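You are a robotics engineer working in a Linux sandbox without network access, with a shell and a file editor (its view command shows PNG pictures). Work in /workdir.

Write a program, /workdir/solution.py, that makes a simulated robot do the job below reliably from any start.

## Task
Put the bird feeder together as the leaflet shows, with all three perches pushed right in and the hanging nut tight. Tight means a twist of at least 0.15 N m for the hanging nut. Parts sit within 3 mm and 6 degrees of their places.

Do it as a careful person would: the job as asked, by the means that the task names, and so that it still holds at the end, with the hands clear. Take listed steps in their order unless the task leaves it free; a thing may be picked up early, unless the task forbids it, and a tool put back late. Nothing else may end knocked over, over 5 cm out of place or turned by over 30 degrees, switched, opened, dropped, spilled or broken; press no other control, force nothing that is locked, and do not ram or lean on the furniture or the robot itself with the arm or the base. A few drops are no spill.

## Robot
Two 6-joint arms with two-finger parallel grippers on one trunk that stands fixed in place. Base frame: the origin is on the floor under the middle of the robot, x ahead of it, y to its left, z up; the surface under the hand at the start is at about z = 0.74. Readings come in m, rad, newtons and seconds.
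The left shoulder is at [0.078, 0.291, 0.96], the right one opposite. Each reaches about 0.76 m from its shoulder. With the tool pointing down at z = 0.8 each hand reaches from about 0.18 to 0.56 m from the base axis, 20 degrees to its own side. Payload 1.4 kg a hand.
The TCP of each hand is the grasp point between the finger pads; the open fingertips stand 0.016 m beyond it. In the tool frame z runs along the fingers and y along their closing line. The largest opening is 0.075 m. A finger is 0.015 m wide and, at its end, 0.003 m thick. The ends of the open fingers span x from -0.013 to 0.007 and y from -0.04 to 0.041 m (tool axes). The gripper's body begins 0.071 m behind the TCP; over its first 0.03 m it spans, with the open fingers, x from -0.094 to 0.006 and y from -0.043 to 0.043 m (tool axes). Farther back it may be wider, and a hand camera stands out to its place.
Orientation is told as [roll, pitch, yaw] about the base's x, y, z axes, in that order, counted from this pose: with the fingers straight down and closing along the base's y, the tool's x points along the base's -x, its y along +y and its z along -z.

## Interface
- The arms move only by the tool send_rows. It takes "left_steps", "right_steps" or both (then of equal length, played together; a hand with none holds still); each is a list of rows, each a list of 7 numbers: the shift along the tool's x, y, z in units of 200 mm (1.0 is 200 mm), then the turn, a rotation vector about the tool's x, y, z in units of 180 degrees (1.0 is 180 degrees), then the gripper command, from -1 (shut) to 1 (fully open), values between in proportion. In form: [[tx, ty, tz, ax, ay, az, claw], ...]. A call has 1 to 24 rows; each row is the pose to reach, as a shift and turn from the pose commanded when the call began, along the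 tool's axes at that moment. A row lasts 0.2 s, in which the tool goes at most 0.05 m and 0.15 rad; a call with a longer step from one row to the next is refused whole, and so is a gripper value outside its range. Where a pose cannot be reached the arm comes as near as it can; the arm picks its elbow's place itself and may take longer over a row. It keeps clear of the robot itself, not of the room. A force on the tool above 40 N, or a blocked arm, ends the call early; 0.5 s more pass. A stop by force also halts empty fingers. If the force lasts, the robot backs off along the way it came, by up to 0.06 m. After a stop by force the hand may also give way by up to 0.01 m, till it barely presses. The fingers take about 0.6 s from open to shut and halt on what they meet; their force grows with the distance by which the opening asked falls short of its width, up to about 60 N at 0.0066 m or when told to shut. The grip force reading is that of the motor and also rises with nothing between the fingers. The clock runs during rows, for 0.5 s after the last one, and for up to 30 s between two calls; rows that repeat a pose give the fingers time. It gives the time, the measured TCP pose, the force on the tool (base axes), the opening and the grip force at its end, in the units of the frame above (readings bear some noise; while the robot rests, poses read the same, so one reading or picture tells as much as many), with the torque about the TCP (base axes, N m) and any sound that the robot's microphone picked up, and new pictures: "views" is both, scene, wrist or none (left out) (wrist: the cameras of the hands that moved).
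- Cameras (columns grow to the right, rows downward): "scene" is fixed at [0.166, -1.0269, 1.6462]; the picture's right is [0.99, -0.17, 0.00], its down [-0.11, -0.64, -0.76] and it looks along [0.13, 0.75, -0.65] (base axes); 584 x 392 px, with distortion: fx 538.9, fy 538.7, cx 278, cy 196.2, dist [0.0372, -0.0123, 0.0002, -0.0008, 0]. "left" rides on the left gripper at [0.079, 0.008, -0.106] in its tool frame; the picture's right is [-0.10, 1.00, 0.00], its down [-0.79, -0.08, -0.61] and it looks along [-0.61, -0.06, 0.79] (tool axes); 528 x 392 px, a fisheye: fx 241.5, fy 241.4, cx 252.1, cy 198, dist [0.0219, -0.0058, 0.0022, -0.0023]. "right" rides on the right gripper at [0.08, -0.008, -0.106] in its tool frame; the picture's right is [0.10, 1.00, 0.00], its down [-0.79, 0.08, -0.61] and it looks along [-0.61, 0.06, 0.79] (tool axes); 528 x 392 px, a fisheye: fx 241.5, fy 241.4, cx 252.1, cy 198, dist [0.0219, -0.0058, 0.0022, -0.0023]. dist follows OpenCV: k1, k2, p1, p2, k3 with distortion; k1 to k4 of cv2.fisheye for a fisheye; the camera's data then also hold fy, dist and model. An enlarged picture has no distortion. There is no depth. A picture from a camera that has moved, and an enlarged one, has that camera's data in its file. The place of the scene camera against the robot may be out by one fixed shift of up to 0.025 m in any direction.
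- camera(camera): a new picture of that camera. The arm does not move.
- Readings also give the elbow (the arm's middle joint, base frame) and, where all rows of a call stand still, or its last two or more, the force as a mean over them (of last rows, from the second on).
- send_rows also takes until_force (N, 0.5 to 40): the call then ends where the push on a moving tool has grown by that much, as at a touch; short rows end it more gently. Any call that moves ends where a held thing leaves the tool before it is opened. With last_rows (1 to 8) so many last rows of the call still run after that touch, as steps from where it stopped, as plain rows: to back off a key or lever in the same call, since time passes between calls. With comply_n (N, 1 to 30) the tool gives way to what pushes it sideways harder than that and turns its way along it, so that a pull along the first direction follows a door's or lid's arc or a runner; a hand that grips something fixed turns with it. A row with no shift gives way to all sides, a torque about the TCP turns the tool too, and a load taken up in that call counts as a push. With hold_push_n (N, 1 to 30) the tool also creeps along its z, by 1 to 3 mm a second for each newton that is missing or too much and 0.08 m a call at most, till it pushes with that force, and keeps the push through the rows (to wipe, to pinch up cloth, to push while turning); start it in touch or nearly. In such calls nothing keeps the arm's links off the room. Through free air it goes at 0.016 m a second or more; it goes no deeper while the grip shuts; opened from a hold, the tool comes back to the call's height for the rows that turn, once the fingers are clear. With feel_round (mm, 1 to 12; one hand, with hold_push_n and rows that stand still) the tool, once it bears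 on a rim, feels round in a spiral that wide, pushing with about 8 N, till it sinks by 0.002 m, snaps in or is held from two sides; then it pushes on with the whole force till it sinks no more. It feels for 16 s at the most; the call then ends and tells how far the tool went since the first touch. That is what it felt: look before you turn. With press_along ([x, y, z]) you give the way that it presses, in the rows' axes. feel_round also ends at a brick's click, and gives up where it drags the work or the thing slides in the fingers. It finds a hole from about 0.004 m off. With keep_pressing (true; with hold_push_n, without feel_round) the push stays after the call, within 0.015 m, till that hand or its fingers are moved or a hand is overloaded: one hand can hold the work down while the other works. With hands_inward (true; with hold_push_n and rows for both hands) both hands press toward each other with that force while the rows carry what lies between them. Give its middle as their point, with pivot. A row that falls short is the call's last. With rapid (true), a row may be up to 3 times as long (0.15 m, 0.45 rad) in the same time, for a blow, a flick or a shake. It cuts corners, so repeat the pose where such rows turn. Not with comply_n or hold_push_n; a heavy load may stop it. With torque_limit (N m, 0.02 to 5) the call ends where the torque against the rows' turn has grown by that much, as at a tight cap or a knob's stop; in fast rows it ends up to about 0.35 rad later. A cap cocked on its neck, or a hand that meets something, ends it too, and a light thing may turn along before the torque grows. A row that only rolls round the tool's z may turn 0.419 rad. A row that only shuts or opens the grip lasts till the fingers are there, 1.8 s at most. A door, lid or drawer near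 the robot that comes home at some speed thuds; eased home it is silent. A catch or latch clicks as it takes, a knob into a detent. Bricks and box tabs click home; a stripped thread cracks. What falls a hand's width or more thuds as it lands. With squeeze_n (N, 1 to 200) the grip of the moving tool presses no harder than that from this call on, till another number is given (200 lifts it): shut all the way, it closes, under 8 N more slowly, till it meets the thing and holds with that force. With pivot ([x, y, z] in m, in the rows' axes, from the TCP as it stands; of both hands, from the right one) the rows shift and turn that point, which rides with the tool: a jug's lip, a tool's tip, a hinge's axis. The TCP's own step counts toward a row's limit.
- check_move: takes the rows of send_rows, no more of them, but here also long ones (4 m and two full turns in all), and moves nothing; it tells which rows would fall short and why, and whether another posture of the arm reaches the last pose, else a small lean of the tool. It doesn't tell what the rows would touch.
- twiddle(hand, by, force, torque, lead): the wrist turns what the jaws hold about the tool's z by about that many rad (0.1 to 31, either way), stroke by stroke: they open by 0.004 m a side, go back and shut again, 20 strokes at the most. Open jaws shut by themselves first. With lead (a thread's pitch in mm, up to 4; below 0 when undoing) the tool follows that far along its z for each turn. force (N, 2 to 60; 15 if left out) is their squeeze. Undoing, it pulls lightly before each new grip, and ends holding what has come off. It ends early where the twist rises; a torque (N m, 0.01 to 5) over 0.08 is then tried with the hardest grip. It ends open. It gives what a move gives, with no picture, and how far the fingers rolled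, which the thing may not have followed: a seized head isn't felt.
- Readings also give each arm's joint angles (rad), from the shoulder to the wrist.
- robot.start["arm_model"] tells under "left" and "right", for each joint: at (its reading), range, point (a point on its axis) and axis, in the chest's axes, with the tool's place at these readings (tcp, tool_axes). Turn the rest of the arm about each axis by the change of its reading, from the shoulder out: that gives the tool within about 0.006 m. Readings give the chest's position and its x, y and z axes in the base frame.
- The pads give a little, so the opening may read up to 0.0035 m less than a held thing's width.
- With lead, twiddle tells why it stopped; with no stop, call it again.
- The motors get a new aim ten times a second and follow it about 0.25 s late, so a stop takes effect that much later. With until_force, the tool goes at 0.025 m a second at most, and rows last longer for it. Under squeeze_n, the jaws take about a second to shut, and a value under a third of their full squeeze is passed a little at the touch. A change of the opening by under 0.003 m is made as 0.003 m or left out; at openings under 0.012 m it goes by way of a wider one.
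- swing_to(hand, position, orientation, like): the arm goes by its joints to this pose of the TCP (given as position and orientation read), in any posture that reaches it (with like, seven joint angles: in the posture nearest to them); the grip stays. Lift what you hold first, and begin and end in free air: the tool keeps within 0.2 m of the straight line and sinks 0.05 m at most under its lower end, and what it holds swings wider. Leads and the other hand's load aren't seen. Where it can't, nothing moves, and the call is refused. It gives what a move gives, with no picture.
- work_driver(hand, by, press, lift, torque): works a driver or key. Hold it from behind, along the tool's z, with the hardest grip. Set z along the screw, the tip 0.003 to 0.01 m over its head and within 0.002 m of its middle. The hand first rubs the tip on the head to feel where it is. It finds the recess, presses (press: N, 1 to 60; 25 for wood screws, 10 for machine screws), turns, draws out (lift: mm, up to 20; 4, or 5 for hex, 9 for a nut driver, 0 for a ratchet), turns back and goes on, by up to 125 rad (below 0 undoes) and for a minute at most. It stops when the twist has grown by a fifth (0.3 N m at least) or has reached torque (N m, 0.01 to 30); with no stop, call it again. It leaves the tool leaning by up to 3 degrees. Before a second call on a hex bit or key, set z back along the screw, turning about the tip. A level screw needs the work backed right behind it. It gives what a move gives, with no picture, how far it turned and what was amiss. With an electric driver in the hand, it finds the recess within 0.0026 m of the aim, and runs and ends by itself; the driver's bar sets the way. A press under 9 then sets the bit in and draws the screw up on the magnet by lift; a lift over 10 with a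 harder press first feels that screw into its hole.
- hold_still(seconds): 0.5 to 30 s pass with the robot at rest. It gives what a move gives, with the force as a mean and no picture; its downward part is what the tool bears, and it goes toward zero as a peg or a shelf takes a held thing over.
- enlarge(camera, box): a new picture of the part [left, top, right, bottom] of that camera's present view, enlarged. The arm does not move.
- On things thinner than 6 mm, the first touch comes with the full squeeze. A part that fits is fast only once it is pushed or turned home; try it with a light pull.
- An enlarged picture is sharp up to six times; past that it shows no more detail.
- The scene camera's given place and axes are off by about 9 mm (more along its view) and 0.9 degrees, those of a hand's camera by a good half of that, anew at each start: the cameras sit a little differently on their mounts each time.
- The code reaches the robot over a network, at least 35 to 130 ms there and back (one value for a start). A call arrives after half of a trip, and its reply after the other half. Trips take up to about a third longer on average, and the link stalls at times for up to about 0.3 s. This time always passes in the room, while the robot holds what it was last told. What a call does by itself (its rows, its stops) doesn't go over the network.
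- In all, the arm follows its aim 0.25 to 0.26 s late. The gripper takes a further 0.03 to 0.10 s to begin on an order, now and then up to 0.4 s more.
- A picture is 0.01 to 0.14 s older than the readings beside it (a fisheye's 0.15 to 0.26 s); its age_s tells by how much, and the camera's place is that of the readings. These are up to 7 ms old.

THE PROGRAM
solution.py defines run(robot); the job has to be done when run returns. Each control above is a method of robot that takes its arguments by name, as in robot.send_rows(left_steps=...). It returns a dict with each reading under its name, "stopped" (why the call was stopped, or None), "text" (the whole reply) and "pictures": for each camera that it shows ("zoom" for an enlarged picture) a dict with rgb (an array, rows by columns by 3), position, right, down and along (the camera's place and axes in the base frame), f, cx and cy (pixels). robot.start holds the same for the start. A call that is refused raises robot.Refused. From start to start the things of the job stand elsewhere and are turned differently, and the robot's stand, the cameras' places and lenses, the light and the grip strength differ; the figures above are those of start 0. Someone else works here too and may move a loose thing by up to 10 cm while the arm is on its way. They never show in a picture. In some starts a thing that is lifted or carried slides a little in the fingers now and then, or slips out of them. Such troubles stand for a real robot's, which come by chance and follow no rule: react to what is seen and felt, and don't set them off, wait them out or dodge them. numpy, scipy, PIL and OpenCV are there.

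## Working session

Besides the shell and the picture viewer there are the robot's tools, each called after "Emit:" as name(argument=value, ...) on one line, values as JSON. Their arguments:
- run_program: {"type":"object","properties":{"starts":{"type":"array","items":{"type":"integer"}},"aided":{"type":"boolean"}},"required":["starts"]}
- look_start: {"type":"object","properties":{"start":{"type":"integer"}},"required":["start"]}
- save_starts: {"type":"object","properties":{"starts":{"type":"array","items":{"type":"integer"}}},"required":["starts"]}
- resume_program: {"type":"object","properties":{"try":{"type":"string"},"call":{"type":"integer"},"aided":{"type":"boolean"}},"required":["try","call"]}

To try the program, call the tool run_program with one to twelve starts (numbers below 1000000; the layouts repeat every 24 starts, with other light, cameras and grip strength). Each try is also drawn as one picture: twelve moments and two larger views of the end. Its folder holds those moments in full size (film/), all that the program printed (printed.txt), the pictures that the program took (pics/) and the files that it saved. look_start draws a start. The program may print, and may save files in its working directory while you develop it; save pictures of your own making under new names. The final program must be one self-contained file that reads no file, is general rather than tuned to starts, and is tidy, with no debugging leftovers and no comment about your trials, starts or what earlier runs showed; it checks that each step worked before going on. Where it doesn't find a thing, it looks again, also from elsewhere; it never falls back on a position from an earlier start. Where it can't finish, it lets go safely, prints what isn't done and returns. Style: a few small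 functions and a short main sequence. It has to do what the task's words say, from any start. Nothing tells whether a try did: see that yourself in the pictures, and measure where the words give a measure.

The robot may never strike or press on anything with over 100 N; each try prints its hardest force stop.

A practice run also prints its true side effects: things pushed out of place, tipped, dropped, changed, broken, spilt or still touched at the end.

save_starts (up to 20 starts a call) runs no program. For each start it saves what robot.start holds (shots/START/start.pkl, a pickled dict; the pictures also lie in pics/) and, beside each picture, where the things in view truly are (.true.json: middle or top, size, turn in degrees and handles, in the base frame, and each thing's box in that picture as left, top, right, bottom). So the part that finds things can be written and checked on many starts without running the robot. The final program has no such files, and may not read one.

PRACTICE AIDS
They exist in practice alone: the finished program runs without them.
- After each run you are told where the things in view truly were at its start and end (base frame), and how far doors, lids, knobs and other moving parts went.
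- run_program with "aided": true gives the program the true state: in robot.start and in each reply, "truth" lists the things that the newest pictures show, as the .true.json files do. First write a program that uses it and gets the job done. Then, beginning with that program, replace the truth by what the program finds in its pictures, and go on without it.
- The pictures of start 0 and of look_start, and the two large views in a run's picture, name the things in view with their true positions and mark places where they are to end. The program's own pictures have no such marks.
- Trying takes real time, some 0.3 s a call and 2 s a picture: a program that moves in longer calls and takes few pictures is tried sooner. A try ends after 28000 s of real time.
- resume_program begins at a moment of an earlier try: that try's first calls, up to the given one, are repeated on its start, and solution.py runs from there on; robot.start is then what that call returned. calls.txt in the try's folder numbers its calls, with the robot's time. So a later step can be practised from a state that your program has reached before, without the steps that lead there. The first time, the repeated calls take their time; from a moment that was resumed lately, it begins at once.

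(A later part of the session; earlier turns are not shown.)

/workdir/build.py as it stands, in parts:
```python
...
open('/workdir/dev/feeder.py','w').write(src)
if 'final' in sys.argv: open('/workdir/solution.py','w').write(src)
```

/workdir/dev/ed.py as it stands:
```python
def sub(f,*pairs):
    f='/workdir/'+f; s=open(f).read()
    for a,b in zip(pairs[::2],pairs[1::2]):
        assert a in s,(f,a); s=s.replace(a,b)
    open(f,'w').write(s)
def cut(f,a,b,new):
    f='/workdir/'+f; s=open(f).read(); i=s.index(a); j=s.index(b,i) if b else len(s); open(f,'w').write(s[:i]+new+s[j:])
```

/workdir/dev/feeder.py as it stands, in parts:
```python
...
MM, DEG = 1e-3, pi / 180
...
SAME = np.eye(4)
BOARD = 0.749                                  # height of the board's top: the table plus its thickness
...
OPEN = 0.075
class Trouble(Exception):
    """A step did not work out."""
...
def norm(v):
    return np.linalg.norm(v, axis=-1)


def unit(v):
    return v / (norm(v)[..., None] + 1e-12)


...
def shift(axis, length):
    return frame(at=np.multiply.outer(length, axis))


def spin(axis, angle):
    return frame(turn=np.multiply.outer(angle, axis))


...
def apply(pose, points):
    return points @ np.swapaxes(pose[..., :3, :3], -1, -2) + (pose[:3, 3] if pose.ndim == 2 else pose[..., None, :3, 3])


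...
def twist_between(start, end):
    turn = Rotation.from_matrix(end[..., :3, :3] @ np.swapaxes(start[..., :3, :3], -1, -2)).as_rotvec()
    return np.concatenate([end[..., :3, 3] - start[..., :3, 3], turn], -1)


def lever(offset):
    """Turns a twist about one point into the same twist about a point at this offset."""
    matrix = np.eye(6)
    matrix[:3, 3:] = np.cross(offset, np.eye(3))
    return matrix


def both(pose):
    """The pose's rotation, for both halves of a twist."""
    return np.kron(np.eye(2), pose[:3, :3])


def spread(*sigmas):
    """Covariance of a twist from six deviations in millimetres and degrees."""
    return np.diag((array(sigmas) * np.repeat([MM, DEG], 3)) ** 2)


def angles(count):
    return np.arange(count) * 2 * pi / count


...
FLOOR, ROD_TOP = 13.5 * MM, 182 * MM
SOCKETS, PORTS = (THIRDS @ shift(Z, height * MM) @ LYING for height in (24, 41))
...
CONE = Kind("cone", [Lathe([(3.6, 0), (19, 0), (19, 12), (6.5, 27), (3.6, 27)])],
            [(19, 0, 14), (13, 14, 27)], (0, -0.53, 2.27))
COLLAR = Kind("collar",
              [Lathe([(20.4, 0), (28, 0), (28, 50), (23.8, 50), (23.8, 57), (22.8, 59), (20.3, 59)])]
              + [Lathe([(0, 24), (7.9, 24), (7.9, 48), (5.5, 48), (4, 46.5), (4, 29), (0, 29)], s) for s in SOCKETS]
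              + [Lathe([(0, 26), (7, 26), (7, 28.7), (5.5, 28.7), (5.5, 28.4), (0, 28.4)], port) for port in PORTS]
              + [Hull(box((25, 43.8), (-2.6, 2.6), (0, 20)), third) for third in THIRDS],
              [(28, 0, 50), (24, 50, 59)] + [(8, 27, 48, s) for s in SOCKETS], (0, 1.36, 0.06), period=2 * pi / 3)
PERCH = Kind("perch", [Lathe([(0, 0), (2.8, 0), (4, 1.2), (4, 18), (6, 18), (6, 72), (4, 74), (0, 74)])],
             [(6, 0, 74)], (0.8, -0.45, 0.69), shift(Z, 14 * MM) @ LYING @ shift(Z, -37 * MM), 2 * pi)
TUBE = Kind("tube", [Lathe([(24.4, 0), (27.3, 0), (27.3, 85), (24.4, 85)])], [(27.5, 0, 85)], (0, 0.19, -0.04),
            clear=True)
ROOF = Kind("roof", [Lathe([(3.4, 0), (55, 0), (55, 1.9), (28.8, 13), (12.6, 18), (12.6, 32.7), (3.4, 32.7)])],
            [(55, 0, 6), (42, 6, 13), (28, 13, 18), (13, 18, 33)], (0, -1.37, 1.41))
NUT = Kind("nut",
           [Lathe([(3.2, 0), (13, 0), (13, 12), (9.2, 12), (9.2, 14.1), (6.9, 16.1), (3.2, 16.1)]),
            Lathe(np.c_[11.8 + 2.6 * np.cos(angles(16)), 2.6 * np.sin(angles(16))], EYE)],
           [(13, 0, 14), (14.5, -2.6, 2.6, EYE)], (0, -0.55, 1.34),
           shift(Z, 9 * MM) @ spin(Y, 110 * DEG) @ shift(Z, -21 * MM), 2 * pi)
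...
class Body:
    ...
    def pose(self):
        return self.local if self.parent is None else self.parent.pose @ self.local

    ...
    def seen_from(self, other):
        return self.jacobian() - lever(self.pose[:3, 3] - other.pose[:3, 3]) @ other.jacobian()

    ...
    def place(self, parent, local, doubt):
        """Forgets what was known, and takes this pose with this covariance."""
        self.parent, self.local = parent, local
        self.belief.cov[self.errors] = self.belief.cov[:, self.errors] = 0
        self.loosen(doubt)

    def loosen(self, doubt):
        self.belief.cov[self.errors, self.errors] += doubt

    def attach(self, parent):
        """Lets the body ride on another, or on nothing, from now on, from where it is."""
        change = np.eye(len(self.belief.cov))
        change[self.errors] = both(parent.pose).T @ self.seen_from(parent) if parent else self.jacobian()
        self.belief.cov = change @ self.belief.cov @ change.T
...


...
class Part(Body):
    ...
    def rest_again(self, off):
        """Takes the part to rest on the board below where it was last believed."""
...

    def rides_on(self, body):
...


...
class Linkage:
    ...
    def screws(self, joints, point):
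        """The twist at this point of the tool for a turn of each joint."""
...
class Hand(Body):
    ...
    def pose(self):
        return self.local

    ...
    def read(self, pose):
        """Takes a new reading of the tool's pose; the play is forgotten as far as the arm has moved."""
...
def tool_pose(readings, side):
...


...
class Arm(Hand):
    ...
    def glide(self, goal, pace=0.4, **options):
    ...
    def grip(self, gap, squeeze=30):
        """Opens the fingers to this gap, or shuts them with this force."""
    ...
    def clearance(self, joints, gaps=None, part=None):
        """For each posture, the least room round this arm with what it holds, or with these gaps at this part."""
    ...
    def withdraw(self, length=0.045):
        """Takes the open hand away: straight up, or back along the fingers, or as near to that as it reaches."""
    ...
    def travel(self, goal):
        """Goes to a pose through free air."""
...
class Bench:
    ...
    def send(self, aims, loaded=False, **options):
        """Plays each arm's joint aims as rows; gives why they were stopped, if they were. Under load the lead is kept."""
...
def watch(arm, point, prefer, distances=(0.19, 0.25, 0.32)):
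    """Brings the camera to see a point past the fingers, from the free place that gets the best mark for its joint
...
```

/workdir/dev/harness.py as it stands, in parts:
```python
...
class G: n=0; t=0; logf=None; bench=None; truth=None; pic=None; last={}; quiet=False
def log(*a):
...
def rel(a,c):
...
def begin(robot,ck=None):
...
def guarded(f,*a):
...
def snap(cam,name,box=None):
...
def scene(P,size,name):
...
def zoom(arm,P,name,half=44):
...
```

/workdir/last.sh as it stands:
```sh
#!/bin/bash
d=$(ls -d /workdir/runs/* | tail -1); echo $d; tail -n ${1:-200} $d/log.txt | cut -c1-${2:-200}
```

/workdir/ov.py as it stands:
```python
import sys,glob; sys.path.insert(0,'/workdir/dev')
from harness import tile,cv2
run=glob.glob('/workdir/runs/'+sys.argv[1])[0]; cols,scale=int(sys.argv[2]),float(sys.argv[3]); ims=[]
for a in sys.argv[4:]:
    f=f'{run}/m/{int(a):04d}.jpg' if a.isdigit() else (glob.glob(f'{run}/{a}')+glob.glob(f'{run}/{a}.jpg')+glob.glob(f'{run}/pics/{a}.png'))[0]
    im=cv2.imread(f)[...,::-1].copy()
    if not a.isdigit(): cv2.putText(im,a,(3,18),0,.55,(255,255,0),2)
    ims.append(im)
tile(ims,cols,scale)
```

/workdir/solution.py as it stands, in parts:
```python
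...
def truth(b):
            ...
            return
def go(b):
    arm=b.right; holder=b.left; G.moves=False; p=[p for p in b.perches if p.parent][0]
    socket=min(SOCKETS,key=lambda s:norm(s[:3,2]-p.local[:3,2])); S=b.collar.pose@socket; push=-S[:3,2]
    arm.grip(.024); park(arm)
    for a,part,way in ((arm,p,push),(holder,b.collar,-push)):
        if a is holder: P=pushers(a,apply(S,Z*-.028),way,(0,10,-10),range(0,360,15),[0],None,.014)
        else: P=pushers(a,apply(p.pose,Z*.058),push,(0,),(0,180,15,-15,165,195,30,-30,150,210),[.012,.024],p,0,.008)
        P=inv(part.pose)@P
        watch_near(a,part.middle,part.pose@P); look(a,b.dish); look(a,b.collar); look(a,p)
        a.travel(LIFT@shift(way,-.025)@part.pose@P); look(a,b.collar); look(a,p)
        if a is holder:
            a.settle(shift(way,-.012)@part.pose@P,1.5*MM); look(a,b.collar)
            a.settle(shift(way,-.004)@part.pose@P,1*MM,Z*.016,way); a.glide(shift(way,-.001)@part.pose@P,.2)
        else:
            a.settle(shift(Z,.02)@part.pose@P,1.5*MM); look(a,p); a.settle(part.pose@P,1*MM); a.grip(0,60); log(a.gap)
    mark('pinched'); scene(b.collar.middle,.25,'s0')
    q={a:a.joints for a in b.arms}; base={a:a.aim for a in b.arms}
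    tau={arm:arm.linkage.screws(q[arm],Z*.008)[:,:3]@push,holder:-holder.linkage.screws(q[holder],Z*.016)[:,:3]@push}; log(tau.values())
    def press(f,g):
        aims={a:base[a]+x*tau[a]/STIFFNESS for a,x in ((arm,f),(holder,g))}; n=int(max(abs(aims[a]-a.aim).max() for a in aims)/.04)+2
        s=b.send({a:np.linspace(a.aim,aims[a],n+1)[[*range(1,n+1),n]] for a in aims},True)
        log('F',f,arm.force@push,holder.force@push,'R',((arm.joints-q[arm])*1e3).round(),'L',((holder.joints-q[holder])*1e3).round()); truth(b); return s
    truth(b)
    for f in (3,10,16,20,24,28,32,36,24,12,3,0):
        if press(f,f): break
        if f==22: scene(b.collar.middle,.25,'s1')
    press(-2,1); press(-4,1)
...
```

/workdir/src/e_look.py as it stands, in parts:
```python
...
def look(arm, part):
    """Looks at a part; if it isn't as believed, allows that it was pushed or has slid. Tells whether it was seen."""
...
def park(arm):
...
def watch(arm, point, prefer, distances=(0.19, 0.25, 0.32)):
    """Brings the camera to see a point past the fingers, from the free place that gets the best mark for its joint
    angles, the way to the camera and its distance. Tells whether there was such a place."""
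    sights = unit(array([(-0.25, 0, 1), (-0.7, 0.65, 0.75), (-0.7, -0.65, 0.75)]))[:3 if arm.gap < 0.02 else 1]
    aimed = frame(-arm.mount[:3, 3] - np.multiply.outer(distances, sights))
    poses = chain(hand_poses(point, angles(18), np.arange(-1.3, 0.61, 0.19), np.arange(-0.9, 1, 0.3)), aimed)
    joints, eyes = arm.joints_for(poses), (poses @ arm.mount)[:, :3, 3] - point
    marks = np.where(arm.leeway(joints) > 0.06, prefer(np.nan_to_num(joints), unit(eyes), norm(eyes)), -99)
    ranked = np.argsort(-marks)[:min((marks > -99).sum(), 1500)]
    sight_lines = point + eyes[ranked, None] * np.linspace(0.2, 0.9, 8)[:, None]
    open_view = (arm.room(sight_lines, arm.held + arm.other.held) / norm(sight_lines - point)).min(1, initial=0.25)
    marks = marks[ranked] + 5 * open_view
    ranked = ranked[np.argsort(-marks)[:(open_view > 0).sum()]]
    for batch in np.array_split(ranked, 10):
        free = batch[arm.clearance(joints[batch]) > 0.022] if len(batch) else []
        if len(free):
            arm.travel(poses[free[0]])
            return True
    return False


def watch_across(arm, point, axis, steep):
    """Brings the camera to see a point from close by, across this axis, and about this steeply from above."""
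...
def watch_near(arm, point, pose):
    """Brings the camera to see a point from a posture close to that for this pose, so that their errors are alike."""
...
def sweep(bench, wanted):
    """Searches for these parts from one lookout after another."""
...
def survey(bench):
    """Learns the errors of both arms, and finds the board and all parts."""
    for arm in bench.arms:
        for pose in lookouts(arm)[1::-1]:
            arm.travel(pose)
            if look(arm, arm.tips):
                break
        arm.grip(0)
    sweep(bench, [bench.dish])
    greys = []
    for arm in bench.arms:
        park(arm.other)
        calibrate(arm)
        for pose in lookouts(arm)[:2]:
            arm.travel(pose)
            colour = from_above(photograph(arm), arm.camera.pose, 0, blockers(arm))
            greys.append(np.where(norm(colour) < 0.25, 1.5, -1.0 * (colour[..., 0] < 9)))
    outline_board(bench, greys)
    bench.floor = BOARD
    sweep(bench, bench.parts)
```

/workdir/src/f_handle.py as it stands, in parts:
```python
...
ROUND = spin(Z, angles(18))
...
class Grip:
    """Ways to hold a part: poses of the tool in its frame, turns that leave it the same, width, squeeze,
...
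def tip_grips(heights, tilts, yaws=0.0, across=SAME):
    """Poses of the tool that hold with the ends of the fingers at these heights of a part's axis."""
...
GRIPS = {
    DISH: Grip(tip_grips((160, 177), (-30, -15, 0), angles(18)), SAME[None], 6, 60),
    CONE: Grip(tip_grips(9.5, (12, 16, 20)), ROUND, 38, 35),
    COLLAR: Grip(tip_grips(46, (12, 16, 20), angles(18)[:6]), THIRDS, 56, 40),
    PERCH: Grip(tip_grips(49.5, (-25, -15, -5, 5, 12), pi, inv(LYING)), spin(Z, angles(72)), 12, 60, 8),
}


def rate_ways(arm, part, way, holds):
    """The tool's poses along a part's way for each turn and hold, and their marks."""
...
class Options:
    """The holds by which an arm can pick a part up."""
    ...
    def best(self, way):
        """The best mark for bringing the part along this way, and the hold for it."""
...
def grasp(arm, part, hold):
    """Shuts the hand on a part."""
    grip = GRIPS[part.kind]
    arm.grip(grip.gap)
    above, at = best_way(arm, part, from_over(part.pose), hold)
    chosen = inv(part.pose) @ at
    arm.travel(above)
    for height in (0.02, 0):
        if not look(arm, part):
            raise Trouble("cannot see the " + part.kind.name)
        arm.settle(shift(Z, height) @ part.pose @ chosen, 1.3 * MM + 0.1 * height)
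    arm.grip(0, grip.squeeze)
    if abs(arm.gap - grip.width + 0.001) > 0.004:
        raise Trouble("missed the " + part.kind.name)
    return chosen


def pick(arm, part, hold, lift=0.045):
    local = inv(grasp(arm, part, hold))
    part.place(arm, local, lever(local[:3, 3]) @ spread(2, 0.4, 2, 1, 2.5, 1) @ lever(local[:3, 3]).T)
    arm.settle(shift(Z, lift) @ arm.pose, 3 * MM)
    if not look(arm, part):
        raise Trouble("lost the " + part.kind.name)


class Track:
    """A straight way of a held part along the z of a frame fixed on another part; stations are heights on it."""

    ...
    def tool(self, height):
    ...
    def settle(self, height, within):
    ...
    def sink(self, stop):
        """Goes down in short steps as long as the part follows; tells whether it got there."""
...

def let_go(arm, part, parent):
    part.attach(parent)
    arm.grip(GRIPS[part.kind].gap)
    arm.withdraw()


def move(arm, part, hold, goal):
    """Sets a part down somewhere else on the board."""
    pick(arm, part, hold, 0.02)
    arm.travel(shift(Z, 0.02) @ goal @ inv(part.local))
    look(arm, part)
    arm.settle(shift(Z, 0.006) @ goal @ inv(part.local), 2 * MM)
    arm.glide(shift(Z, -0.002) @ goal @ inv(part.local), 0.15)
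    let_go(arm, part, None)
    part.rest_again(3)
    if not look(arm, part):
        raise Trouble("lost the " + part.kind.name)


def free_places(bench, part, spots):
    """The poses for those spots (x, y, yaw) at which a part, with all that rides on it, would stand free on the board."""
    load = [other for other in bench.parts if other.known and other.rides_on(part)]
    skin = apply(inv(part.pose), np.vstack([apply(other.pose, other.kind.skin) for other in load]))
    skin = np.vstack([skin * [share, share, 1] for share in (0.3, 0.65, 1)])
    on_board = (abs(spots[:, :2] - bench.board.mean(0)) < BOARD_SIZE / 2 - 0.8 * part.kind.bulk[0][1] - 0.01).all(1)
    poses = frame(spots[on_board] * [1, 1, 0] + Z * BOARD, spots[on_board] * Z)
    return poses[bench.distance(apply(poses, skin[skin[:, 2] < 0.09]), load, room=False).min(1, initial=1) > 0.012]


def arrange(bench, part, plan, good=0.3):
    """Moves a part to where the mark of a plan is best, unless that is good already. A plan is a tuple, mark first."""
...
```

```bash
cd /workdir && grep -n -i 'sound\|click' runs/039_start9/log.txt runs/039_start9/calls.txt | head; grep 'reply' runs/039_start9/log.txt | cut -c1-600; python3 - <<'EOF'
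s=open('solution.py').read()
i=s.index('def go(b)')
s=s[:i]+'''def go(b):
    arm=b.right; holder=b.left; G.moves=False; p=[p for p in b.perches if p.parent][0]
    for a in b.arms: a.read(tool_pose(b.robot.start,a.side)); a.aim=a.joints
    push=array([-.15,.99,0]); truth(b)
    arm.claw=2*.02/OPEN-1; b.send({arm:[arm.aim]*4},True); truth(b); scene(b.collar.middle,.25,'s0')
    arm.grip(0,60); truth(b)
    for k in range(4):
        arm.glide(shift(push,-.003)@shift(Z,.0005)@arm.pose,.2); log(arm.force@push); truth(b)
def run(robot):
    b=begin(robot,'/workdir/runs/039_start9/ck_pinched.pkl'); guarded(go,b)
'''
open('solution.py','w').write(s)
EOF
```

```text
 280  429.1   reply send_rows stopped in row 3 (right hand): the arm was blocked (hand on something outside); the commanded pose is now the measured one ['stops so far: 1', 'stopped in row 3 (right hand): the arm was blocked (hand on something outside); the commanded pose is now the measured one']
 282  430.6   reply send_rows None ['stops so far: 1']
 284  431.9   reply send_rows None ['stops so far: 1']
```

Emit:
resume_program(try="039_start9", call=285, aided=true)

```text
start 9: the program ran to its end; ended at 441 s after 15 calls; force stops 0; side effects: bf perch0 is still touched; picture: runs/040_start9/film.png
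truly, at the start (base frame, m): feeder dish middle [0.296, 0.043, 0.84], turned 131.0 degrees; seed cone middle [0.241, 0.199, 0.762], turned -175.0 degrees; port collar middle [0.27, 0.307, 0.778], turned 85.0 degrees; perch middle [0.308, -0.151, 0.763], turned -90.0 degrees; perch middle [0.309, -0.211, 0.763], turned -90.0 degrees; perch middle [0.309, -0.271, 0.763], turned -90.0 degrees; seed tube middle [0.372, 0.2, 0.791], turned -163.0 degrees; feeder roof middle [0.461, -0.164, 0.765], turned -109.0 degrees; hanging nut middle [0.42, -0.306, 0.758], turned -112.0 degrees; bird feeder parts board middle [0.376, 0.019, 0.751], turned -90.0 degrees; bird feeder leaflet middle [0.71, 0.114, 0.873], turned -103.0 degrees
truly, at the end (base frame, m): feeder dish middle [0.484, 0.04, 0.84], turned 10.0 degrees; port collar middle [0.492, 0.045, 0.793], turned 131.0 degrees; perch middle [0.496, -0.027, 0.786], turned 7.0 degrees; perch middle [0.309, -0.211, 0.763], turned -90.0 degrees; perch middle [0.309, -0.271, 0.763], turned -90.0 degrees; seed tube middle [0.372, 0.2, 0.791], turned -163.0 degrees; feeder roof middle [0.454, -0.167, 0.765], turned -108.0 degrees; hanging nut middle [0.421, -0.306, 0.758], turned -112.0 degrees; bird feeder parts board middle [0.377, 0.019, 0.751], turned -90.0 degrees; bird feeder leaflet middle [0.71, 0.114, 0.873], turned -103.0 degrees
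```

```bash
cd /workdir && ./last.sh 70 200 | grep -v ' see '
```

```text
/workdir/runs/040_start9
 262    0.0 resumed /workdir/runs/039_start9/ck_pinched.pkl
 263    0.0    truth scene [479.  41. 840.] [488. -26. 786.] tip r 30.6 92 [0.777, 0.794] [0.487, 0.046, 0.792]
 264  433.8   reply send_rows None ['stops so far: 1']
 265  433.8    truth scene [479.  41. 840.] [492. -26. 786.] tip r 31.2 92 [0.778, 0.793] [0.486, 0.046, 0.792]
 268  436.1   reply send_rows None ['stops so far: 1']
 269  436.1    truth scene [484.  40. 840.] [495. -26. 786.] tip r 29.9 90 [0.78, 0.793] [0.491, 0.046, 0.792]
 270  437.2   reply send_rows None ['stops so far: 1']
 270  437.2 2.1390000000000002
 271  437.2    truth scene [484.  40. 840.] [496. -27. 786.] tip r 31.1 91 [0.779, 0.793] [0.492, 0.046, 0.792]
 272  438.4   reply send_rows None ['stops so far: 1']
 272  438.4 2.9219999999999997
 273  438.4    truth scene [484.  40. 840.] [496. -27. 786.] tip r 31.1 91 [0.779, 0.793] [0.492, 0.046, 0.793]
 274  439.6   reply send_rows None ['stops so far: 1']
 274  439.6 3.396
 275  439.6    truth scene [484.  40. 840.] [496. -27. 786.] tip r 31.1 91 [0.779, 0.793] [0.492, 0.045, 0.793]
 276  440.7   reply send_rows None ['stops so far: 1']
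 276  440.7 4.7459999999999996
 277  440.7    truth scene [484.  40. 840.] [496. -27. 786.] tip r 31.1 91 [0.779, 0.793] [0.492, 0.045, 0.793]
```

```bash
cd /workdir && tail -3 runs/040_start9/calls.txt | cut -c1-150; python3 - <<'EOF'
s=open('solution.py').read()
i=s.index('def go(b)')
s=s[:i]+'''def go(b):
    arm=b.right; holder=b.left; G.moves=False; p=[p for p in b.perches if p.parent][0]
    for a in b.arms: a.read(tool_pose(b.robot.start,a.side)); a.aim=a.joints
    push=array([-.15,.99,0]); truth(b)
    arm.claw=2*.035/OPEN-1; b.send({arm:[arm.aim]*4},True); truth(b); scene(b.collar.middle,.25,'s0')
    arm.glide(arm.pose@shift(Z,-.05),.3); truth(b)
    holder.glide(holder.pose@shift(Z,-.05),.3); truth(b); scene(b.collar.middle,.25,'s1')
def run(robot):
    b=begin(robot,'/workdir/runs/039_start9/ck_pinched.pkl'); guarded(go,b)
'''
open('solution.py','w').write(s)
EOF
```

```text
298 439.6 s camera
299 440.7 s send_rows
300 440.8 s camera
```

Emit:
resume_program(try="039_start9", call=285, aided=true)

```text
start 9: the program ran to its end; ended at 440 s after 10 calls; force stops 0; side effects: bf tube is still touched; picture: runs/041_start9/film.png
truly, at the start (base frame, m): feeder dish middle [0.296, 0.043, 0.84], turned 131.0 degrees; seed cone middle [0.241, 0.199, 0.762], turned -175.0 degrees; port collar middle [0.27, 0.307, 0.778], turned 85.0 degrees; perch middle [0.308, -0.151, 0.763], turned -90.0 degrees; perch middle [0.309, -0.211, 0.763], turned -90.0 degrees; perch middle [0.309, -0.271, 0.763], turned -90.0 degrees; seed tube middle [0.372, 0.2, 0.791], turned -163.0 degrees; feeder roof middle [0.461, -0.164, 0.765], turned -109.0 degrees; hanging nut middle [0.42, -0.306, 0.758], turned -112.0 degrees; bird feeder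 parts board middle [0.376, 0.019, 0.751], turned -90.0 degrees; bird feeder leaflet middle [0.71, 0.114, 0.873], turned -103.0 degrees
truly, at the end (base frame, m): feeder dish middle [0.479, 0.041, 0.84], turned 9.0 degrees; port collar middle [0.486, 0.046, 0.792], turned 129.0 degrees; perch middle [0.49, -0.027, 0.785], turned 8.0 degrees; perch middle [0.309, -0.211, 0.763], turned -90.0 degrees; perch middle [0.309, -0.271, 0.763], turned -90.0 degrees; seed tube middle [0.366, 0.21, 0.791], turned -152.0 degrees; feeder roof middle [0.452, -0.168, 0.765], turned -108.0 degrees; hanging nut middle [0.421, -0.306, 0.758], turned -112.0 degrees; bird feeder parts board middle [0.377, 0.019, 0.751], turned -90.0 degrees; bird feeder leaflet middle [0.71, 0.114, 0.873], turned -103.0 degrees
```

```bash
cd /workdir && ./last.sh 70 200 | grep -v ' see \|reply'; python3 ov.py '041*' 2 1 s0 s1
```

```text
/workdir/runs/041_start9
 262    0.0 resumed /workdir/runs/039_start9/ck_pinched.pkl
 263    0.0    truth scene [479.  41. 840.] [488. -26. 786.] tip r 30.6 92 [0.777, 0.794] [0.487, 0.046, 0.792]
 265  433.8    truth scene [479.  41. 840.] [490. -26. 785.] tip r 30.9 94 [0.775, 0.794] [0.486, 0.046, 0.792]
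 269  436.9    truth scene [479.  41. 840.] [490. -26. 785.] tip r 30.9 94 [0.775, 0.794] [0.486, 0.046, 0.792]
 271  439.6    truth scene [479.  41. 840.] [490. -27. 785.] tip r 31.9 94 [0.775, 0.794] [0.486, 0.046, 0.792]
```

```bash
cd /workdir && cat > solution.py <<'EOF'
import sys; sys.path.insert(0,'/workdir/dev')
from harness import *
def go(b):
    arm=b.right; G.moves=False
    p=[p for p in b.perches if p.parent][0]
    for k,s in enumerate(SOCKETS): zoom(arm,apply(b.collar.pose@s,Z*.048),'k%d'%k,30)
    P=array([.66,.04,.8]); arm.grip(0)
    watch(arm,P,lambda j,w,d:w@unit(array([-.8,.1,.55]))*3-4*d); snap('right','l0'); zoom(arm,P,'l1',60)
def run(robot):
    b=begin(robot,'/workdir/runs/036_start9/ck_perch1.pkl'); guarded(go,b)
EOF
```

```text
(no output)
```

Emit:
resume_program(try="036_start9", call=223)

```text
start 9: the program ran to its end; ended at 372 s after 6 calls; force stops 0; side effects: none; picture: runs/042_start9/film.png
truly, at the start (base frame, m): feeder dish middle [0.296, 0.043, 0.84], turned 131.0 degrees; seed cone middle [0.241, 0.199, 0.762], turned -175.0 degrees; port collar middle [0.27, 0.307, 0.778], turned 85.0 degrees; perch middle [0.308, -0.151, 0.763], turned -90.0 degrees; perch middle [0.309, -0.211, 0.763], turned -90.0 degrees; perch middle [0.309, -0.271, 0.763], turned -90.0 degrees; seed tube middle [0.372, 0.2, 0.791], turned -163.0 degrees; feeder roof middle [0.461, -0.164, 0.765], turned -109.0 degrees; hanging nut middle [0.42, -0.306, 0.758], turned -112.0 degrees; bird feeder parts board middle [0.376, 0.019, 0.751], turned -90.0 degrees; bird feeder leaflet middle [0.71, 0.114, 0.873], turned -103.0 degrees
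truly, at the end (base frame, m): feeder dish middle [0.464, 0.032, 0.84], turned 25.0 degrees; port collar middle [0.47, 0.038, 0.792], turned 145.0 degrees; perch middle [0.494, -0.03, 0.785], turned 24.0 degrees; perch middle [0.309, -0.211, 0.763], turned -90.0 degrees; perch middle [0.309, -0.271, 0.763], turned -90.0 degrees; seed tube middle [0.372, 0.2, 0.791], turned -163.0 degrees; feeder roof middle [0.461, -0.164, 0.765], turned -109.0 degrees; hanging nut middle [0.42, -0.306, 0.758], turned -112.0 degrees; bird feeder parts board middle [0.376, 0.019, 0.751], turned -90.0 degrees; bird feeder leaflet middle [0.71, 0.114, 0.873], turned -103.0 degrees
```

```bash
cd /workdir && ./last.sh 70 200 | grep -v ' see \|reply'; python3 ov.py '042*' 3 1 k0 k1 k2 l0 l1
```

```text
/workdir/runs/042_start9
 223    0.0 resumed /workdir/runs/036_start9/ck_perch1.pkl
```

View /workdir/pics/m.png

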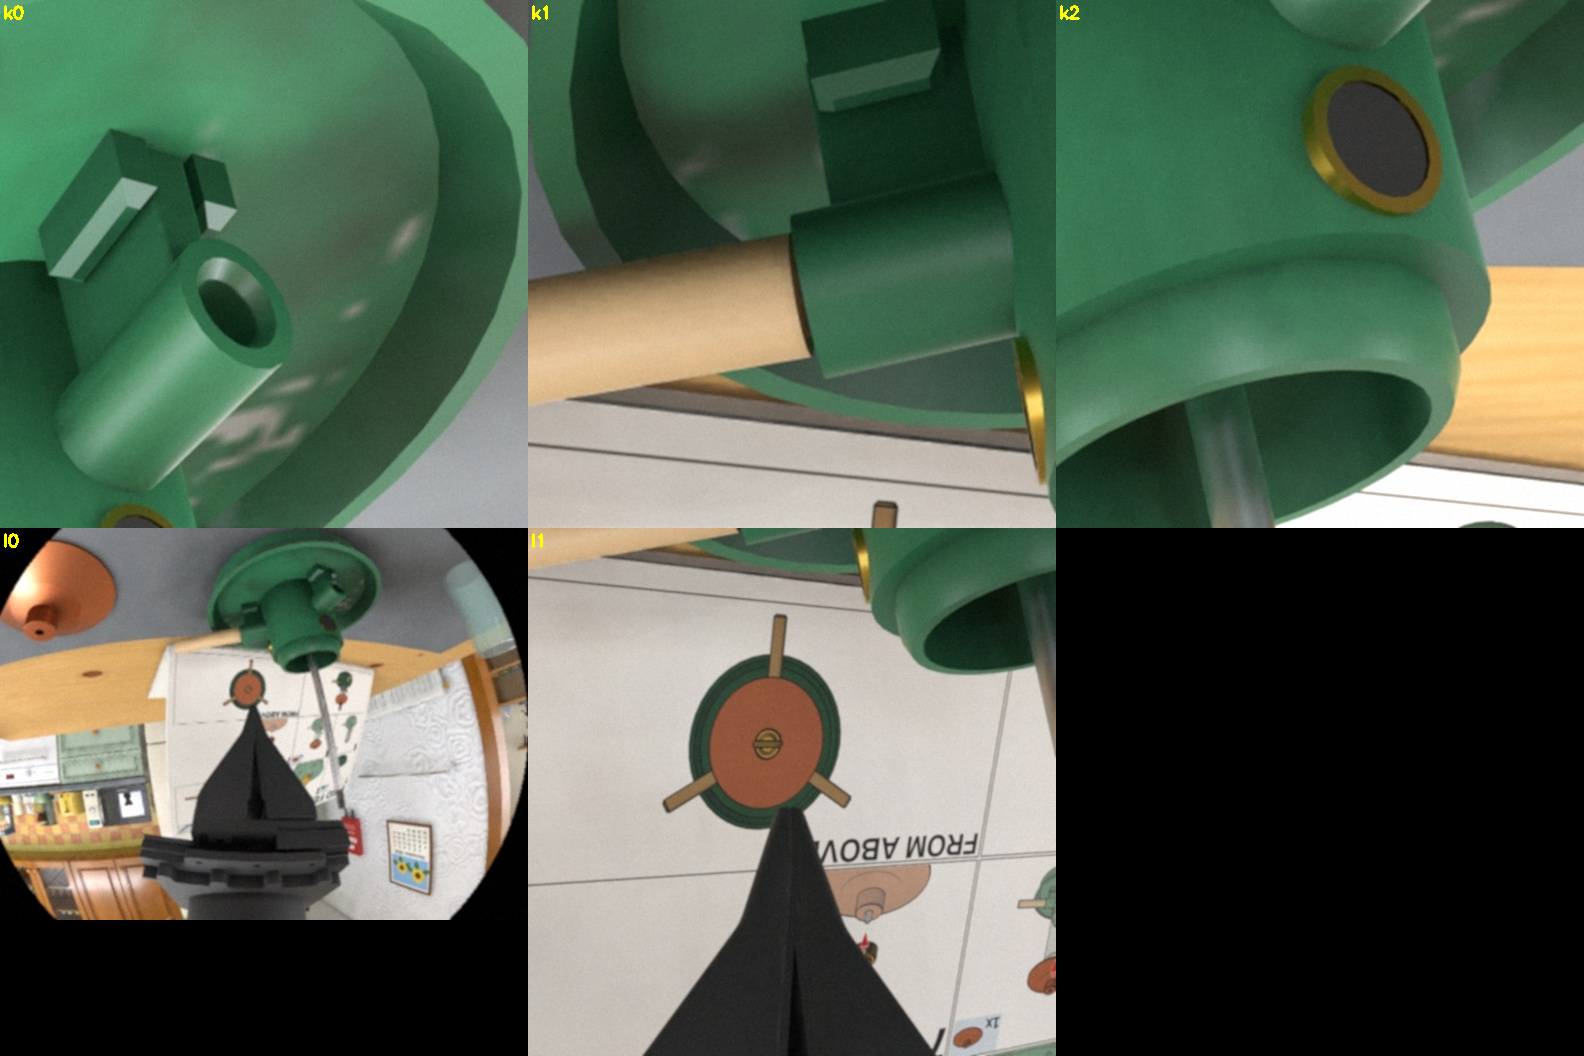

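```bash
cd /workdir && cat runs/020_start9/solution.py runs/021_start9/solution.py; grep -v glide runs/020_start9/log.txt | cut -c1-150 | tail -32;  grep -v glide runs/021_start9/log.txt | cut -c1-150 | tail -22
```

```text
import sys; sys.path.insert(0,'/workdir/dev')
from harness import *
def go(b):
    arm,part=b.left,b.cone
    g=Grip(tip_grips(9.5,(12,16,20)),ROUND,38,35)
    way=b.dish.pose@shift(Z,array([.189,.12,.06]))
    st=best_way(arm,part,way,g,inv(part.local)); turn=inv(way[0])@st[0]@part.local
    goal=lambda h:b.dish.pose@shift(Z,h)@turn@inv(part.local)
    arm.travel(goal(.2)@shift(X,-.035))
    look(arm,part); look(arm,b.dish); log('rel',*rel(part,b.rod)); look(arm,b.rod); log('rel',*rel(part,b.rod))
    arm.glide(goal(.19)); look(arm,part); look(arm,b.dish); log('rel',*rel(part,b.rod))
    o=b.right; watch(o,b.rod.pose[:3,3],arm.pose[:3,1]); snap('right','side')
    look(o,b.rod); look(o,part); log('rel',*rel(part,b.rod)); mark('cone_over')
    for k in range(4):
        arm.settle(goal(.184),.6*MM,part.local[:3,3]); look(o,b.rod); look(o,part); log('rel',*rel(part,b.rod))
        arm.glide(goal(.175),.25); log('down',rel(part,b.rod)[0],arm.force)
        if rel(part,b.rod)[0][2]<-2.5: break
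        arm.glide(goal(.187))
    else: return
    for h in (.165,.15,.12,.09,.06,.05,.04,.03):
        arm.glide(goal(h),.25); log(h,'miss',twist_between(arm.pose,goal(h))*U,'F',arm.force,'rod in tool',apply(inv(arm.pose),b.rod.pose[:3,3])*1e3)
        if h in(.165,.06,.03): snap('right','side%d'%(h*1e3)); mark('cone%d'%(h*1e3))
        if abs(twist_between(arm.pose,goal(h))[2])>.006: break
    scene(b.dish.middle,.3,'sc'); mark('cone_low')
def run(robot):
    b=begin(robot,'/workdir/runs/019_start9/ck_cone_held.pkl'); guarded(go,b)
import sys; sys.path.insert(0,'/workdir/dev')
from harness import *
def go(b):
    arm,part=b.left,b.cone
    park(b.right)
    turn=spin(Z,rel(part,b.dish)[0][5]*DEG)
    goal=lambda h:b.dish.pose@shift(Z,h)@turn@inv(part.local)
    for h in (.12,.09,.07,.06,.05,.04,.03,.02,.012):
        arm.glide(goal(h),.25); log(h,'miss',twist_between(arm.pose,goal(h))*U,'F',arm.force,'rod in tool',apply(inv(arm.pose),b.rod.pose[:3,3])*1e3)
        if h in(.06,): mark('cone%d'%(h*1e3))
        if abs(twist_between(arm.pose,goal(h))[2])>.006: break
    scene(b.dish.middle+[0,0,.05],.3,'sc'); snap('right','r'); mark('cone_low')
def run(robot):
    b=begin(robot,'/workdir/runs/020_start9/ck_cone165.pkl'); guarded(go,b)
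  60    0.0 resumed /workdir/runs/019_start9/ck_cone_held.pkl
  63  121.4 see L cone ok agree 0.82 chi 0.2 size 200 [0.1 0.1 0.2 0.  0.1 0. ] 0.3s
  64  121.4 see L dish ok agree 0.97 chi 4.1 size 200 [-0.3 -1.3  2.  -0.2  0.  -0.1] 0.4s
  64  121.4 rel [ -31.15   12.81   11.17    0.01   -0.2  -139.62] [0.31 0.28 0.66 0.28 0.29 1.04]
  65  121.4 see L rod NO agree 0.49 chi 0.3 size 167 [ 0.1 -0.1  0.   0.1  0.1 -0. ] 0.1s
  65  121.4 rel [ -31.15   12.82   11.17    0.01   -0.19 -139.62] [0.31 0.28 0.66 0.28 0.29 1.04]
  67  124.4 see L cone ok agree 0.86 chi 0.1 size 200 [ 0.   0.   0.2  0.   0.1 -0. ] 0.3s
  68  124.4 see L dish ok agree 0.97 chi 2.7 size 200 [ 1.   0.8  1.3  0.1 -0.1  0. ] 0.3s
  68  124.4 rel [  -1.99    0.69    8.41   -0.21   -0.02 -140.28] [0.33 0.26 0.61 0.23 0.24 1.04]
  71  129.6 see R rod ok agree 0.75 chi 2.8 size 109 [ 2.4 -0.3  0.2 -0.  -0.2 -0.2] 0.2s
  72  129.6 see R cone NO agree 0.36 chi 2.0 size 141 [-0.1  0.   0.8 -0.2 -0.2 -0. ] 0.2s
  73  129.6 see R cone ok agree 0.83 chi 0.3 size 141 [-1.4  0.2  1.5  1.6 -0.7  0. ] 0.2s
  73  129.6 rel [  -1.85    0.94   10.06    2.01    0.16 -140.28] [2.25 3.26 0.82 0.78 1.47 6.09]
  73  129.6 MARK cone_over call 73
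  77  133.9 see R rod ok agree 0.84 chi 0.4 size 109 [ 0.2  0.1 -0.  -0.   0.3 -0. ] 0.2s
  78  133.9 see R cone ok agree 0.79 chi 1.5 size 140 [ 0.1 -0.2 -0.4  0.6  0.   0.1] 0.2s
  78  133.9 rel [   0.12   -0.34    2.62    0.78    0.25 -139.91] [1.86 2.65 0.72 0.59 0.88 6.08]
  79  136.2 down [   0.15   -0.04   -4.42    0.15   -0.02 -140.17] [ 0.6 -1.4  0.6]
  80  137.9 0.165 miss [-0.92 -0.33 -1.26  0.16 -0.07 -0.19] F [-0.4 -0.3  0.8] rod in tool [-1.05 -0.15  1.8 ]
  81  137.9 MARK cone165 call 81
  82  139.6 0.15 miss [ 0.06  0.83  1.55 -0.09 -0.17 -0.13] F [ 0.8 -0.4  0.8] rod in tool [  3.3   -0.42 -15.52]
  83  141.4 0.12 miss [ 0.65  0.22  2.14 -0.01 -0.18  0.17] F [-0.9 -0.2  1.1] rod in tool [  8.83   1.22 -45.58]
  84  143.2 0.09 miss [ 0.23 -0.12  1.27  0.25 -0.05  0.05] F [-0.5 -0.7  0.3] rod in tool [ 13.33   2.58 -74.34]
  85  144.0   reply send_rows None ['left hand out of reach, approached as far as the arm can: row 1 (row 1: the arm would meet the other arm; short b
  85  144.0 0.06 miss [  0.31  -0.13 -28.73   0.23  -0.     0.05] F [-0.7 -0.7  0.8] rod in tool [ 13.5    2.61 -74.31]
  86  144.0 MARK cone60 call 86
  88  144.0 MARK cone_low call 88
  81    0.0 resumed /workdir/runs/020_start9/ck_cone165.pkl
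  83  144.8 0.12 miss [ 0.64  0.3   0.71  0.2  -0.09  0.12] F [-0.7 -0.9  1.2] rod in tool [  8.62   1.28 -44.17]
  84  146.7 0.09 miss [ 0.31 -0.12  1.17  0.39 -0.07 -0.08] F [-0.3  0.2  1.1] rod in tool [ 13.31   2.77 -74.23]
  85  148.3 0.07 miss [ 0.17  0.54  3.    0.24 -0.    0.01] F [-1.1 -0.9  1.3] rod in tool [ 17.31   2.66 -95.72]
  86  149.3 0.06 miss [ 0.53 -0.14  2.75  0.11 -0.13 -0.13] F [ 0.4 -1.4  0.4] rod in tool [  18.94    3.44 -105.3 ]
  86  149.3 MARK cone60 call 86
  87  150.3 0.05 miss [ 0.52 -0.01  1.43  0.12 -0.16  0.39] F [-0.7 -1.   0.8] rod in tool [  20.38    3.56 -113.87]
  88  151.3 0.04 miss [ 0.34  0.3  -3.26  0.03  0.34  0.1 ] F [-2.   1.7  5.1] rod in tool [  22.28    3.55 -118.92]
  89  152.9 0.03 miss [ -0.08   0.1  -12.56   0.03   0.34   0.1 ] F [-4.   1.7 13.9] rod in tool [  21.96    3.62 -119.68]
  92  152.9 MARK cone_low call 92
```

```bash
cd /workdir && rm -f t_push.py && python3 - <<'EOF'
import sys; sys.path.insert(0,'dev')
from ed import *
sub('src/e_look.py',
'''    sights = unit(array([(-0.25, 0, 1), (-0.7, 0.65, 0.75), (-0.7, -0.65, 0.75)]))[:3 if arm.gap < 0.02 else 1]
''','''    if any(part.kind is ROOF for part in arm.held):
        sights = unit(array([(-0.04, 0, 1)]))
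    else:
        sights = unit(array([(-0.25, 0, 1), (-0.7, 0.65, 0.75), (-0.7, -0.65, 0.75)]))[:3 if arm.gap < 0.02 else 1]
''',
'''    sweep(bench, bench.parts)
''','''    sweep(bench, bench.parts)
    bench.cradles = [(perch.pose @ shift(X, 0.009), 0.011, z * MM, (z + 6) * MM) for perch in bench.perches for z in (20, 60.5)]
''')
sub('src/f_handle.py',
'''spin(Z, angles(72)), 12, 60, 8),
}''','''spin(Z, angles(72)), 12, 60, 8),
    TUBE: Grip(tip_grips((55, 70), (-55, -40, -25, -10)), ROUND, 54.6, 20),
    ROOF: Grip(tip_grips(26, (-45, -30, -15, 0, 12)), ROUND, 25.2, 45),
    NUT: Grip(tip_grips(6, (-110, -100, -90, -80)), ROUND, 26, 45, 18),
}''',
'''    arm.grip(0, grip.squeeze)
    if abs(arm.gap - grip.width + 0.001) > 0.004:
        raise Trouble("missed the " + part.kind.name)
    return chosen


def pick(arm, part, hold, lift=0.045):
    local = inv(grasp(arm, part, hold))
    part.place(arm, local, lever(local[:3, 3]) @ spread(2, 0.4, 2, 1, 2.5, 1) @ lever(local[:3, 3]).T)
''','''    arm.grip(0, grip.squeeze)
    if abs(arm.gap - grip.width + 0.001) > 0.004:
        raise Trouble("missed the " + part.kind.name)
    part.place(arm, inv(chosen), spread(0.1, 0.4, 0.1, 1, 0.1, 1))
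    allow_slide(part, 2)


def allow_slide(part, size):
    """Allows that a held part has slid by some millimetres, and as many degrees, between the pads."""
    to_origin = lever(part.local[:3, 3] - 0.01 * Z)
    part.loosen(to_origin @ spread(*size * array([1, 0.1, 1, 0.3, 1.3, 0.3])) @ to_origin.T)


def pick(arm, part, hold, lift=0.045):
    grasp(arm, part, hold)
''')
cut('src/f_handle.py','def let_go(','def free_places','''def let_go(arm, part, parent):
    """Opens the fingers, a little wider than for taking the part if there is room, and takes the hand away."""
    part.attach(parent)
    gaps = np.minimum(GRIPS[part.kind].gap + array([0, 0.005, 0.01]), OPEN)
    arm.grip(max(gaps, key=lambda gap: gap + min(3 * (arm.clearance(arm.joints[None], [gap], part)[0] - 0.002), 0)))
    arm.withdraw()


def look_over(arm, parts):
    """Looks at parts that stand together, from half above; tells whether the first was seen."""
    watch(arm, parts[0].middle * [1, 1, 0] + Z * (BOARD + 0.04), lambda joints, ways, distances:
          -3 * abs(ways[:, 2] - 0.75) - 3 * abs(distances - 0.25) - 0.3 * norm(joints - arm.joints))
    return [look(arm, part) for part in parts][0]


def move(arm, part, hold, goal):
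    """Sets a part down somewhere else on the board."""
    pick(arm, part, hold, 0.02)
    arm.travel(shift(Z, 0.02) @ goal @ inv(part.local))
    allow_slide(part, 2)
    look(arm, part)
    arm.settle(shift(Z, 0.006) @ goal @ inv(part.local), 2 * MM)
    arm.glide(shift(Z, -0.002) @ goal @ inv(part.local), 0.15)
    let_go(arm, part, None)
    part.rest_again(5)
    if not look_over(arm, [other for other in (arm.bench.collar,) if other.parent is part] + [part]):
        raise Trouble("lost the " + part.kind.name)


''')
open('src/g_perch.py','w').write('''

# ---------------------------------------------------------------- fitting parts

HOME, MOUTH = 30 * MM, 48 * MM                     # how far out a tenon's tip is when home, and a socket's mouth
STIFFNESS = array([80, 80, 80, 10, 10, 10])        # of the joints, in N m per rad
OVER = ROD_TOP + 7 * MM

# Heights over the board at which a part meets its fit, is let go, and sits.
HEIGHTS = {kind: array(heights) * MM for kind, heights in {
    CONE: (182, 52, 13.5), COLLAR: (26, 13.5, 13.5), TUBE: (72.5, 63.5, 63.5), ROOF: (168, 137.5, 137.5),
    NUT: (182, 182, 170)}.items()}


def doubt_across(part, base):
    """How unsure the part's place against its base is, across its own axis."""
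    rows = (both(part.pose).T @ part.seen_from(base))[:2]
    return np.sqrt(np.linalg.eigvalsh(rows @ part.belief.cov @ rows.T).max())


def enter(track, meet, depth, marks):
    """Brings a held part onto or into its base at this height, and so much deeper. It looks at the part and at
    these marks, with the other hand too if need be; where the part bears on a rim, it backs off and tries again."""
    arm, part, eyes = track.arm, track.part, [track.arm]
    for attempt in range(5):
        track.settle(meet + 0.007, 1.5 * MM)
        allow_slide(part, 1)
        for eye in eyes:
            for thing in [part] + marks:
                look(eye, thing)
        if attempt in (1, 3) or attempt == 0 and doubt_across(part, track.base) > 0.6 * MM:
            arm.other.grip(0)
            point = apply(track.base.pose @ track.frame, Z * (meet + 0.007))
            if watch_across(arm.other, point, part.pose[:3, 2], 0.6 if part.kind is PERCH else 0.1):
                eyes = [arm, arm.other]
                for thing in marks + [part]:
                    look(arm.other, thing)
        track.settle(meet + 0.003, 0.7 * MM)
        if track.sink(meet - depth):
            return
        arm.bench.dish.loosen(spread(1, 1, 0, 0, 0, 1))
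    raise Trouble("the %s does not go in" % part.kind.name)


def press(arm, way, force):
    """Pushes the fingertips this way, against what is there, by aiming each joint as far ahead as that takes."""
    torques = arm.linkage.screws(arm.joints, 0.01 * Z)[:, :3] @ way * force
    arm.bench.send({arm: [arm.aim + share * torques / STIFFNESS for share in (0.3, 0.6, 1, 1)]}, loaded=True)


def plan_perch(bench, options):
    taken = [perch.local[:3, 2] for perch in bench.perches if perch.parent is bench.collar]
    plans = [(0, None, None, None)]
    for socket in SOCKETS:
        for option in options * all(way @ socket[:3, 2] < 0.5 for way in taken):
            mark, hold = option.best(bench.collar.pose @ socket @ shift(Z, array([MOUTH + 0.012, HOME])))
            plans.append((mark, option.arm, hold, socket))
    return max(plans, key=lambda plan: plan[0])


def fit_perch(bench, perch):
    collar, options = bench.collar, [Options(arm, perch) for arm in bench.arms]
    arm, hold, socket = arrange(bench, bench.dish, lambda: plan_perch(bench, options), 0.15)
    park(arm.other)
    pick(arm, perch, hold)
    track = Track(arm, perch, collar, socket, [MOUTH + 0.012, HOME])
    watch_near(arm, collar.middle + 0.02 * Z, track.tool(MOUTH))
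    for part in (collar, bench.dish):
        look(arm, part)
    arm.travel(track.tool(MOUTH + 0.017))
    enter(track, MOUTH, MOUTH - HOME - 0.004, [collar, bench.dish])
    arm.glide(track.tool(HOME), 0.25)
    press(arm, -perch.pose[:3, 2], 2.5)
    let_go(arm, perch, collar)
    perch.place(collar, socket @ shift(Z, HOME), spread(1.5, 1.5, 1, 3, 3, 3))
    bench.dish.loosen(spread(1, 1, 0, 0, 0, 1))
    for part in (collar, perch):
        look(arm.other, part)


def plan_stack(bench, options):
    stations = shift(Z, np.linspace(OVER, HEIGHTS[options[0].part.kind][1], 3))
    return max(((*option.best(bench.dish.pose @ stations), option.arm) for option in options), key=lambda plan: plan[0])


def stack(bench, part):
    dish, (meet, stop, seat) = bench.dish, HEIGHTS[part.kind]
    options = [Options(arm, part) for arm in bench.arms]
    hold, arm = arrange(bench, dish, lambda: plan_stack(bench, options), 0.3)
    park(arm.other)
    pick(arm, part, hold)
    base = bench.collar if part is bench.tube else dish
    track = Track(arm, part, base, shift(Z, -FLOOR * (base is not dish)), np.linspace(OVER, stop, 3))
    marks = [other for other in (bench.collar, bench.roof) if other.known and other.rides_on(dish)] + [dish]
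    watch_near(arm, bench.rod.pose[:3, 3] - 0.06 * Z, track.tool(OVER))
    for other in marks + [bench.rod]:
        look(arm, other)
    arm.travel(track.tool(OVER + 0.006))
    if meet < 0.1:
        allow_slide(part, 1)
        look(arm, part)
        arm.glide(track.tool(meet + 0.025))
    enter(track, meet, min(meet - stop, 0.012), marks + [bench.rod] * int(meet > 0.1))
    if stop < meet - 0.013:
        if arm.other.pose[2, 3] < 1 or True:
            park(arm.other)
        arm.glide(track.tool(stop + 0.008), 0.3)
        track.sink(stop)
    let_go(arm, part, base)
    part.place(base, track.frame @ shift(Z, seat), spread(0.6, 0.6, 3, 1.5, 1.5, 3))
    look(arm, part)
''')
EOF
python3 build.py && cat > solution.py <<'EOF'
import sys; sys.path.insert(0,'/workdir/dev')
from harness import *
def go(b):
    G.moves=False; b.right.grip(0)
    for k in range(2):
        p=max([p for p in b.perches if not p.parent],key=lambda p:p.pose[1,3]); t=time.time()
        fit_perch(b,p); log('perch',[twist_between(SAME,inv(s)@p.local)*U for s in SOCKETS if s[:3,2]@p.local[:3,2]>.5],time.time()-t); mark('perch%d'%(k+2))
    for p in (b.tube,b.roof):
        t=time.time(); stack(b,p); log(p.kind.name,*rel(p,b.dish),time.time()-t); mark(p.kind.name)
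def run(robot):
    b=begin(robot,'/workdir/runs/036_start9/ck_perch1.pkl'); guarded(go,b)
EOF
```

```text
(no output)
```

Emit:
resume_program(try="036_start9", call=223)

```text
start 9: the program ran to its end; ended at 728 s after 225 calls; force stops 0; side effects: none; picture: runs/043_start9/film.png
truly, at the start (base frame, m): feeder dish middle [0.296, 0.043, 0.84], turned 131.0 degrees; seed cone middle [0.241, 0.199, 0.762], turned -175.0 degrees; port collar middle [0.27, 0.307, 0.778], turned 85.0 degrees; perch middle [0.308, -0.151, 0.763], turned -90.0 degrees; perch middle [0.309, -0.211, 0.763], turned -90.0 degrees; perch middle [0.309, -0.271, 0.763], turned -90.0 degrees; seed tube middle [0.372, 0.2, 0.791], turned -163.0 degrees; feeder roof middle [0.461, -0.164, 0.765], turned -109.0 degrees; hanging nut middle [0.42, -0.306, 0.758], turned -112.0 degrees; bird feeder parts board middle [0.376, 0.019, 0.751], turned -90.0 degrees; bird feeder leaflet middle [0.71, 0.114, 0.873], turned -103.0 degrees
truly, at the end (base frame, m): feeder dish middle [0.275, -0.009, 0.84], turned 162.0 degrees; port collar middle [0.267, -0.011, 0.792], turned -78.0 degrees; perch middle [0.295, 0.055, 0.785], turned 162.0 degrees; perch middle [0.321, -0.058, 0.785], turned 47.0 degrees; perch middle [0.21, -0.023, 0.785], turned -82.0 degrees; seed tube middle [0.275, -0.009, 0.855], turned -7.0 degrees; feeder roof middle [0.275, -0.008, 0.905], turned 1.0 degrees; hanging nut middle [0.42, -0.306, 0.758], turned -112.0 degrees; bird feeder parts board middle [0.376, 0.019, 0.751], turned -90.0 degrees
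```

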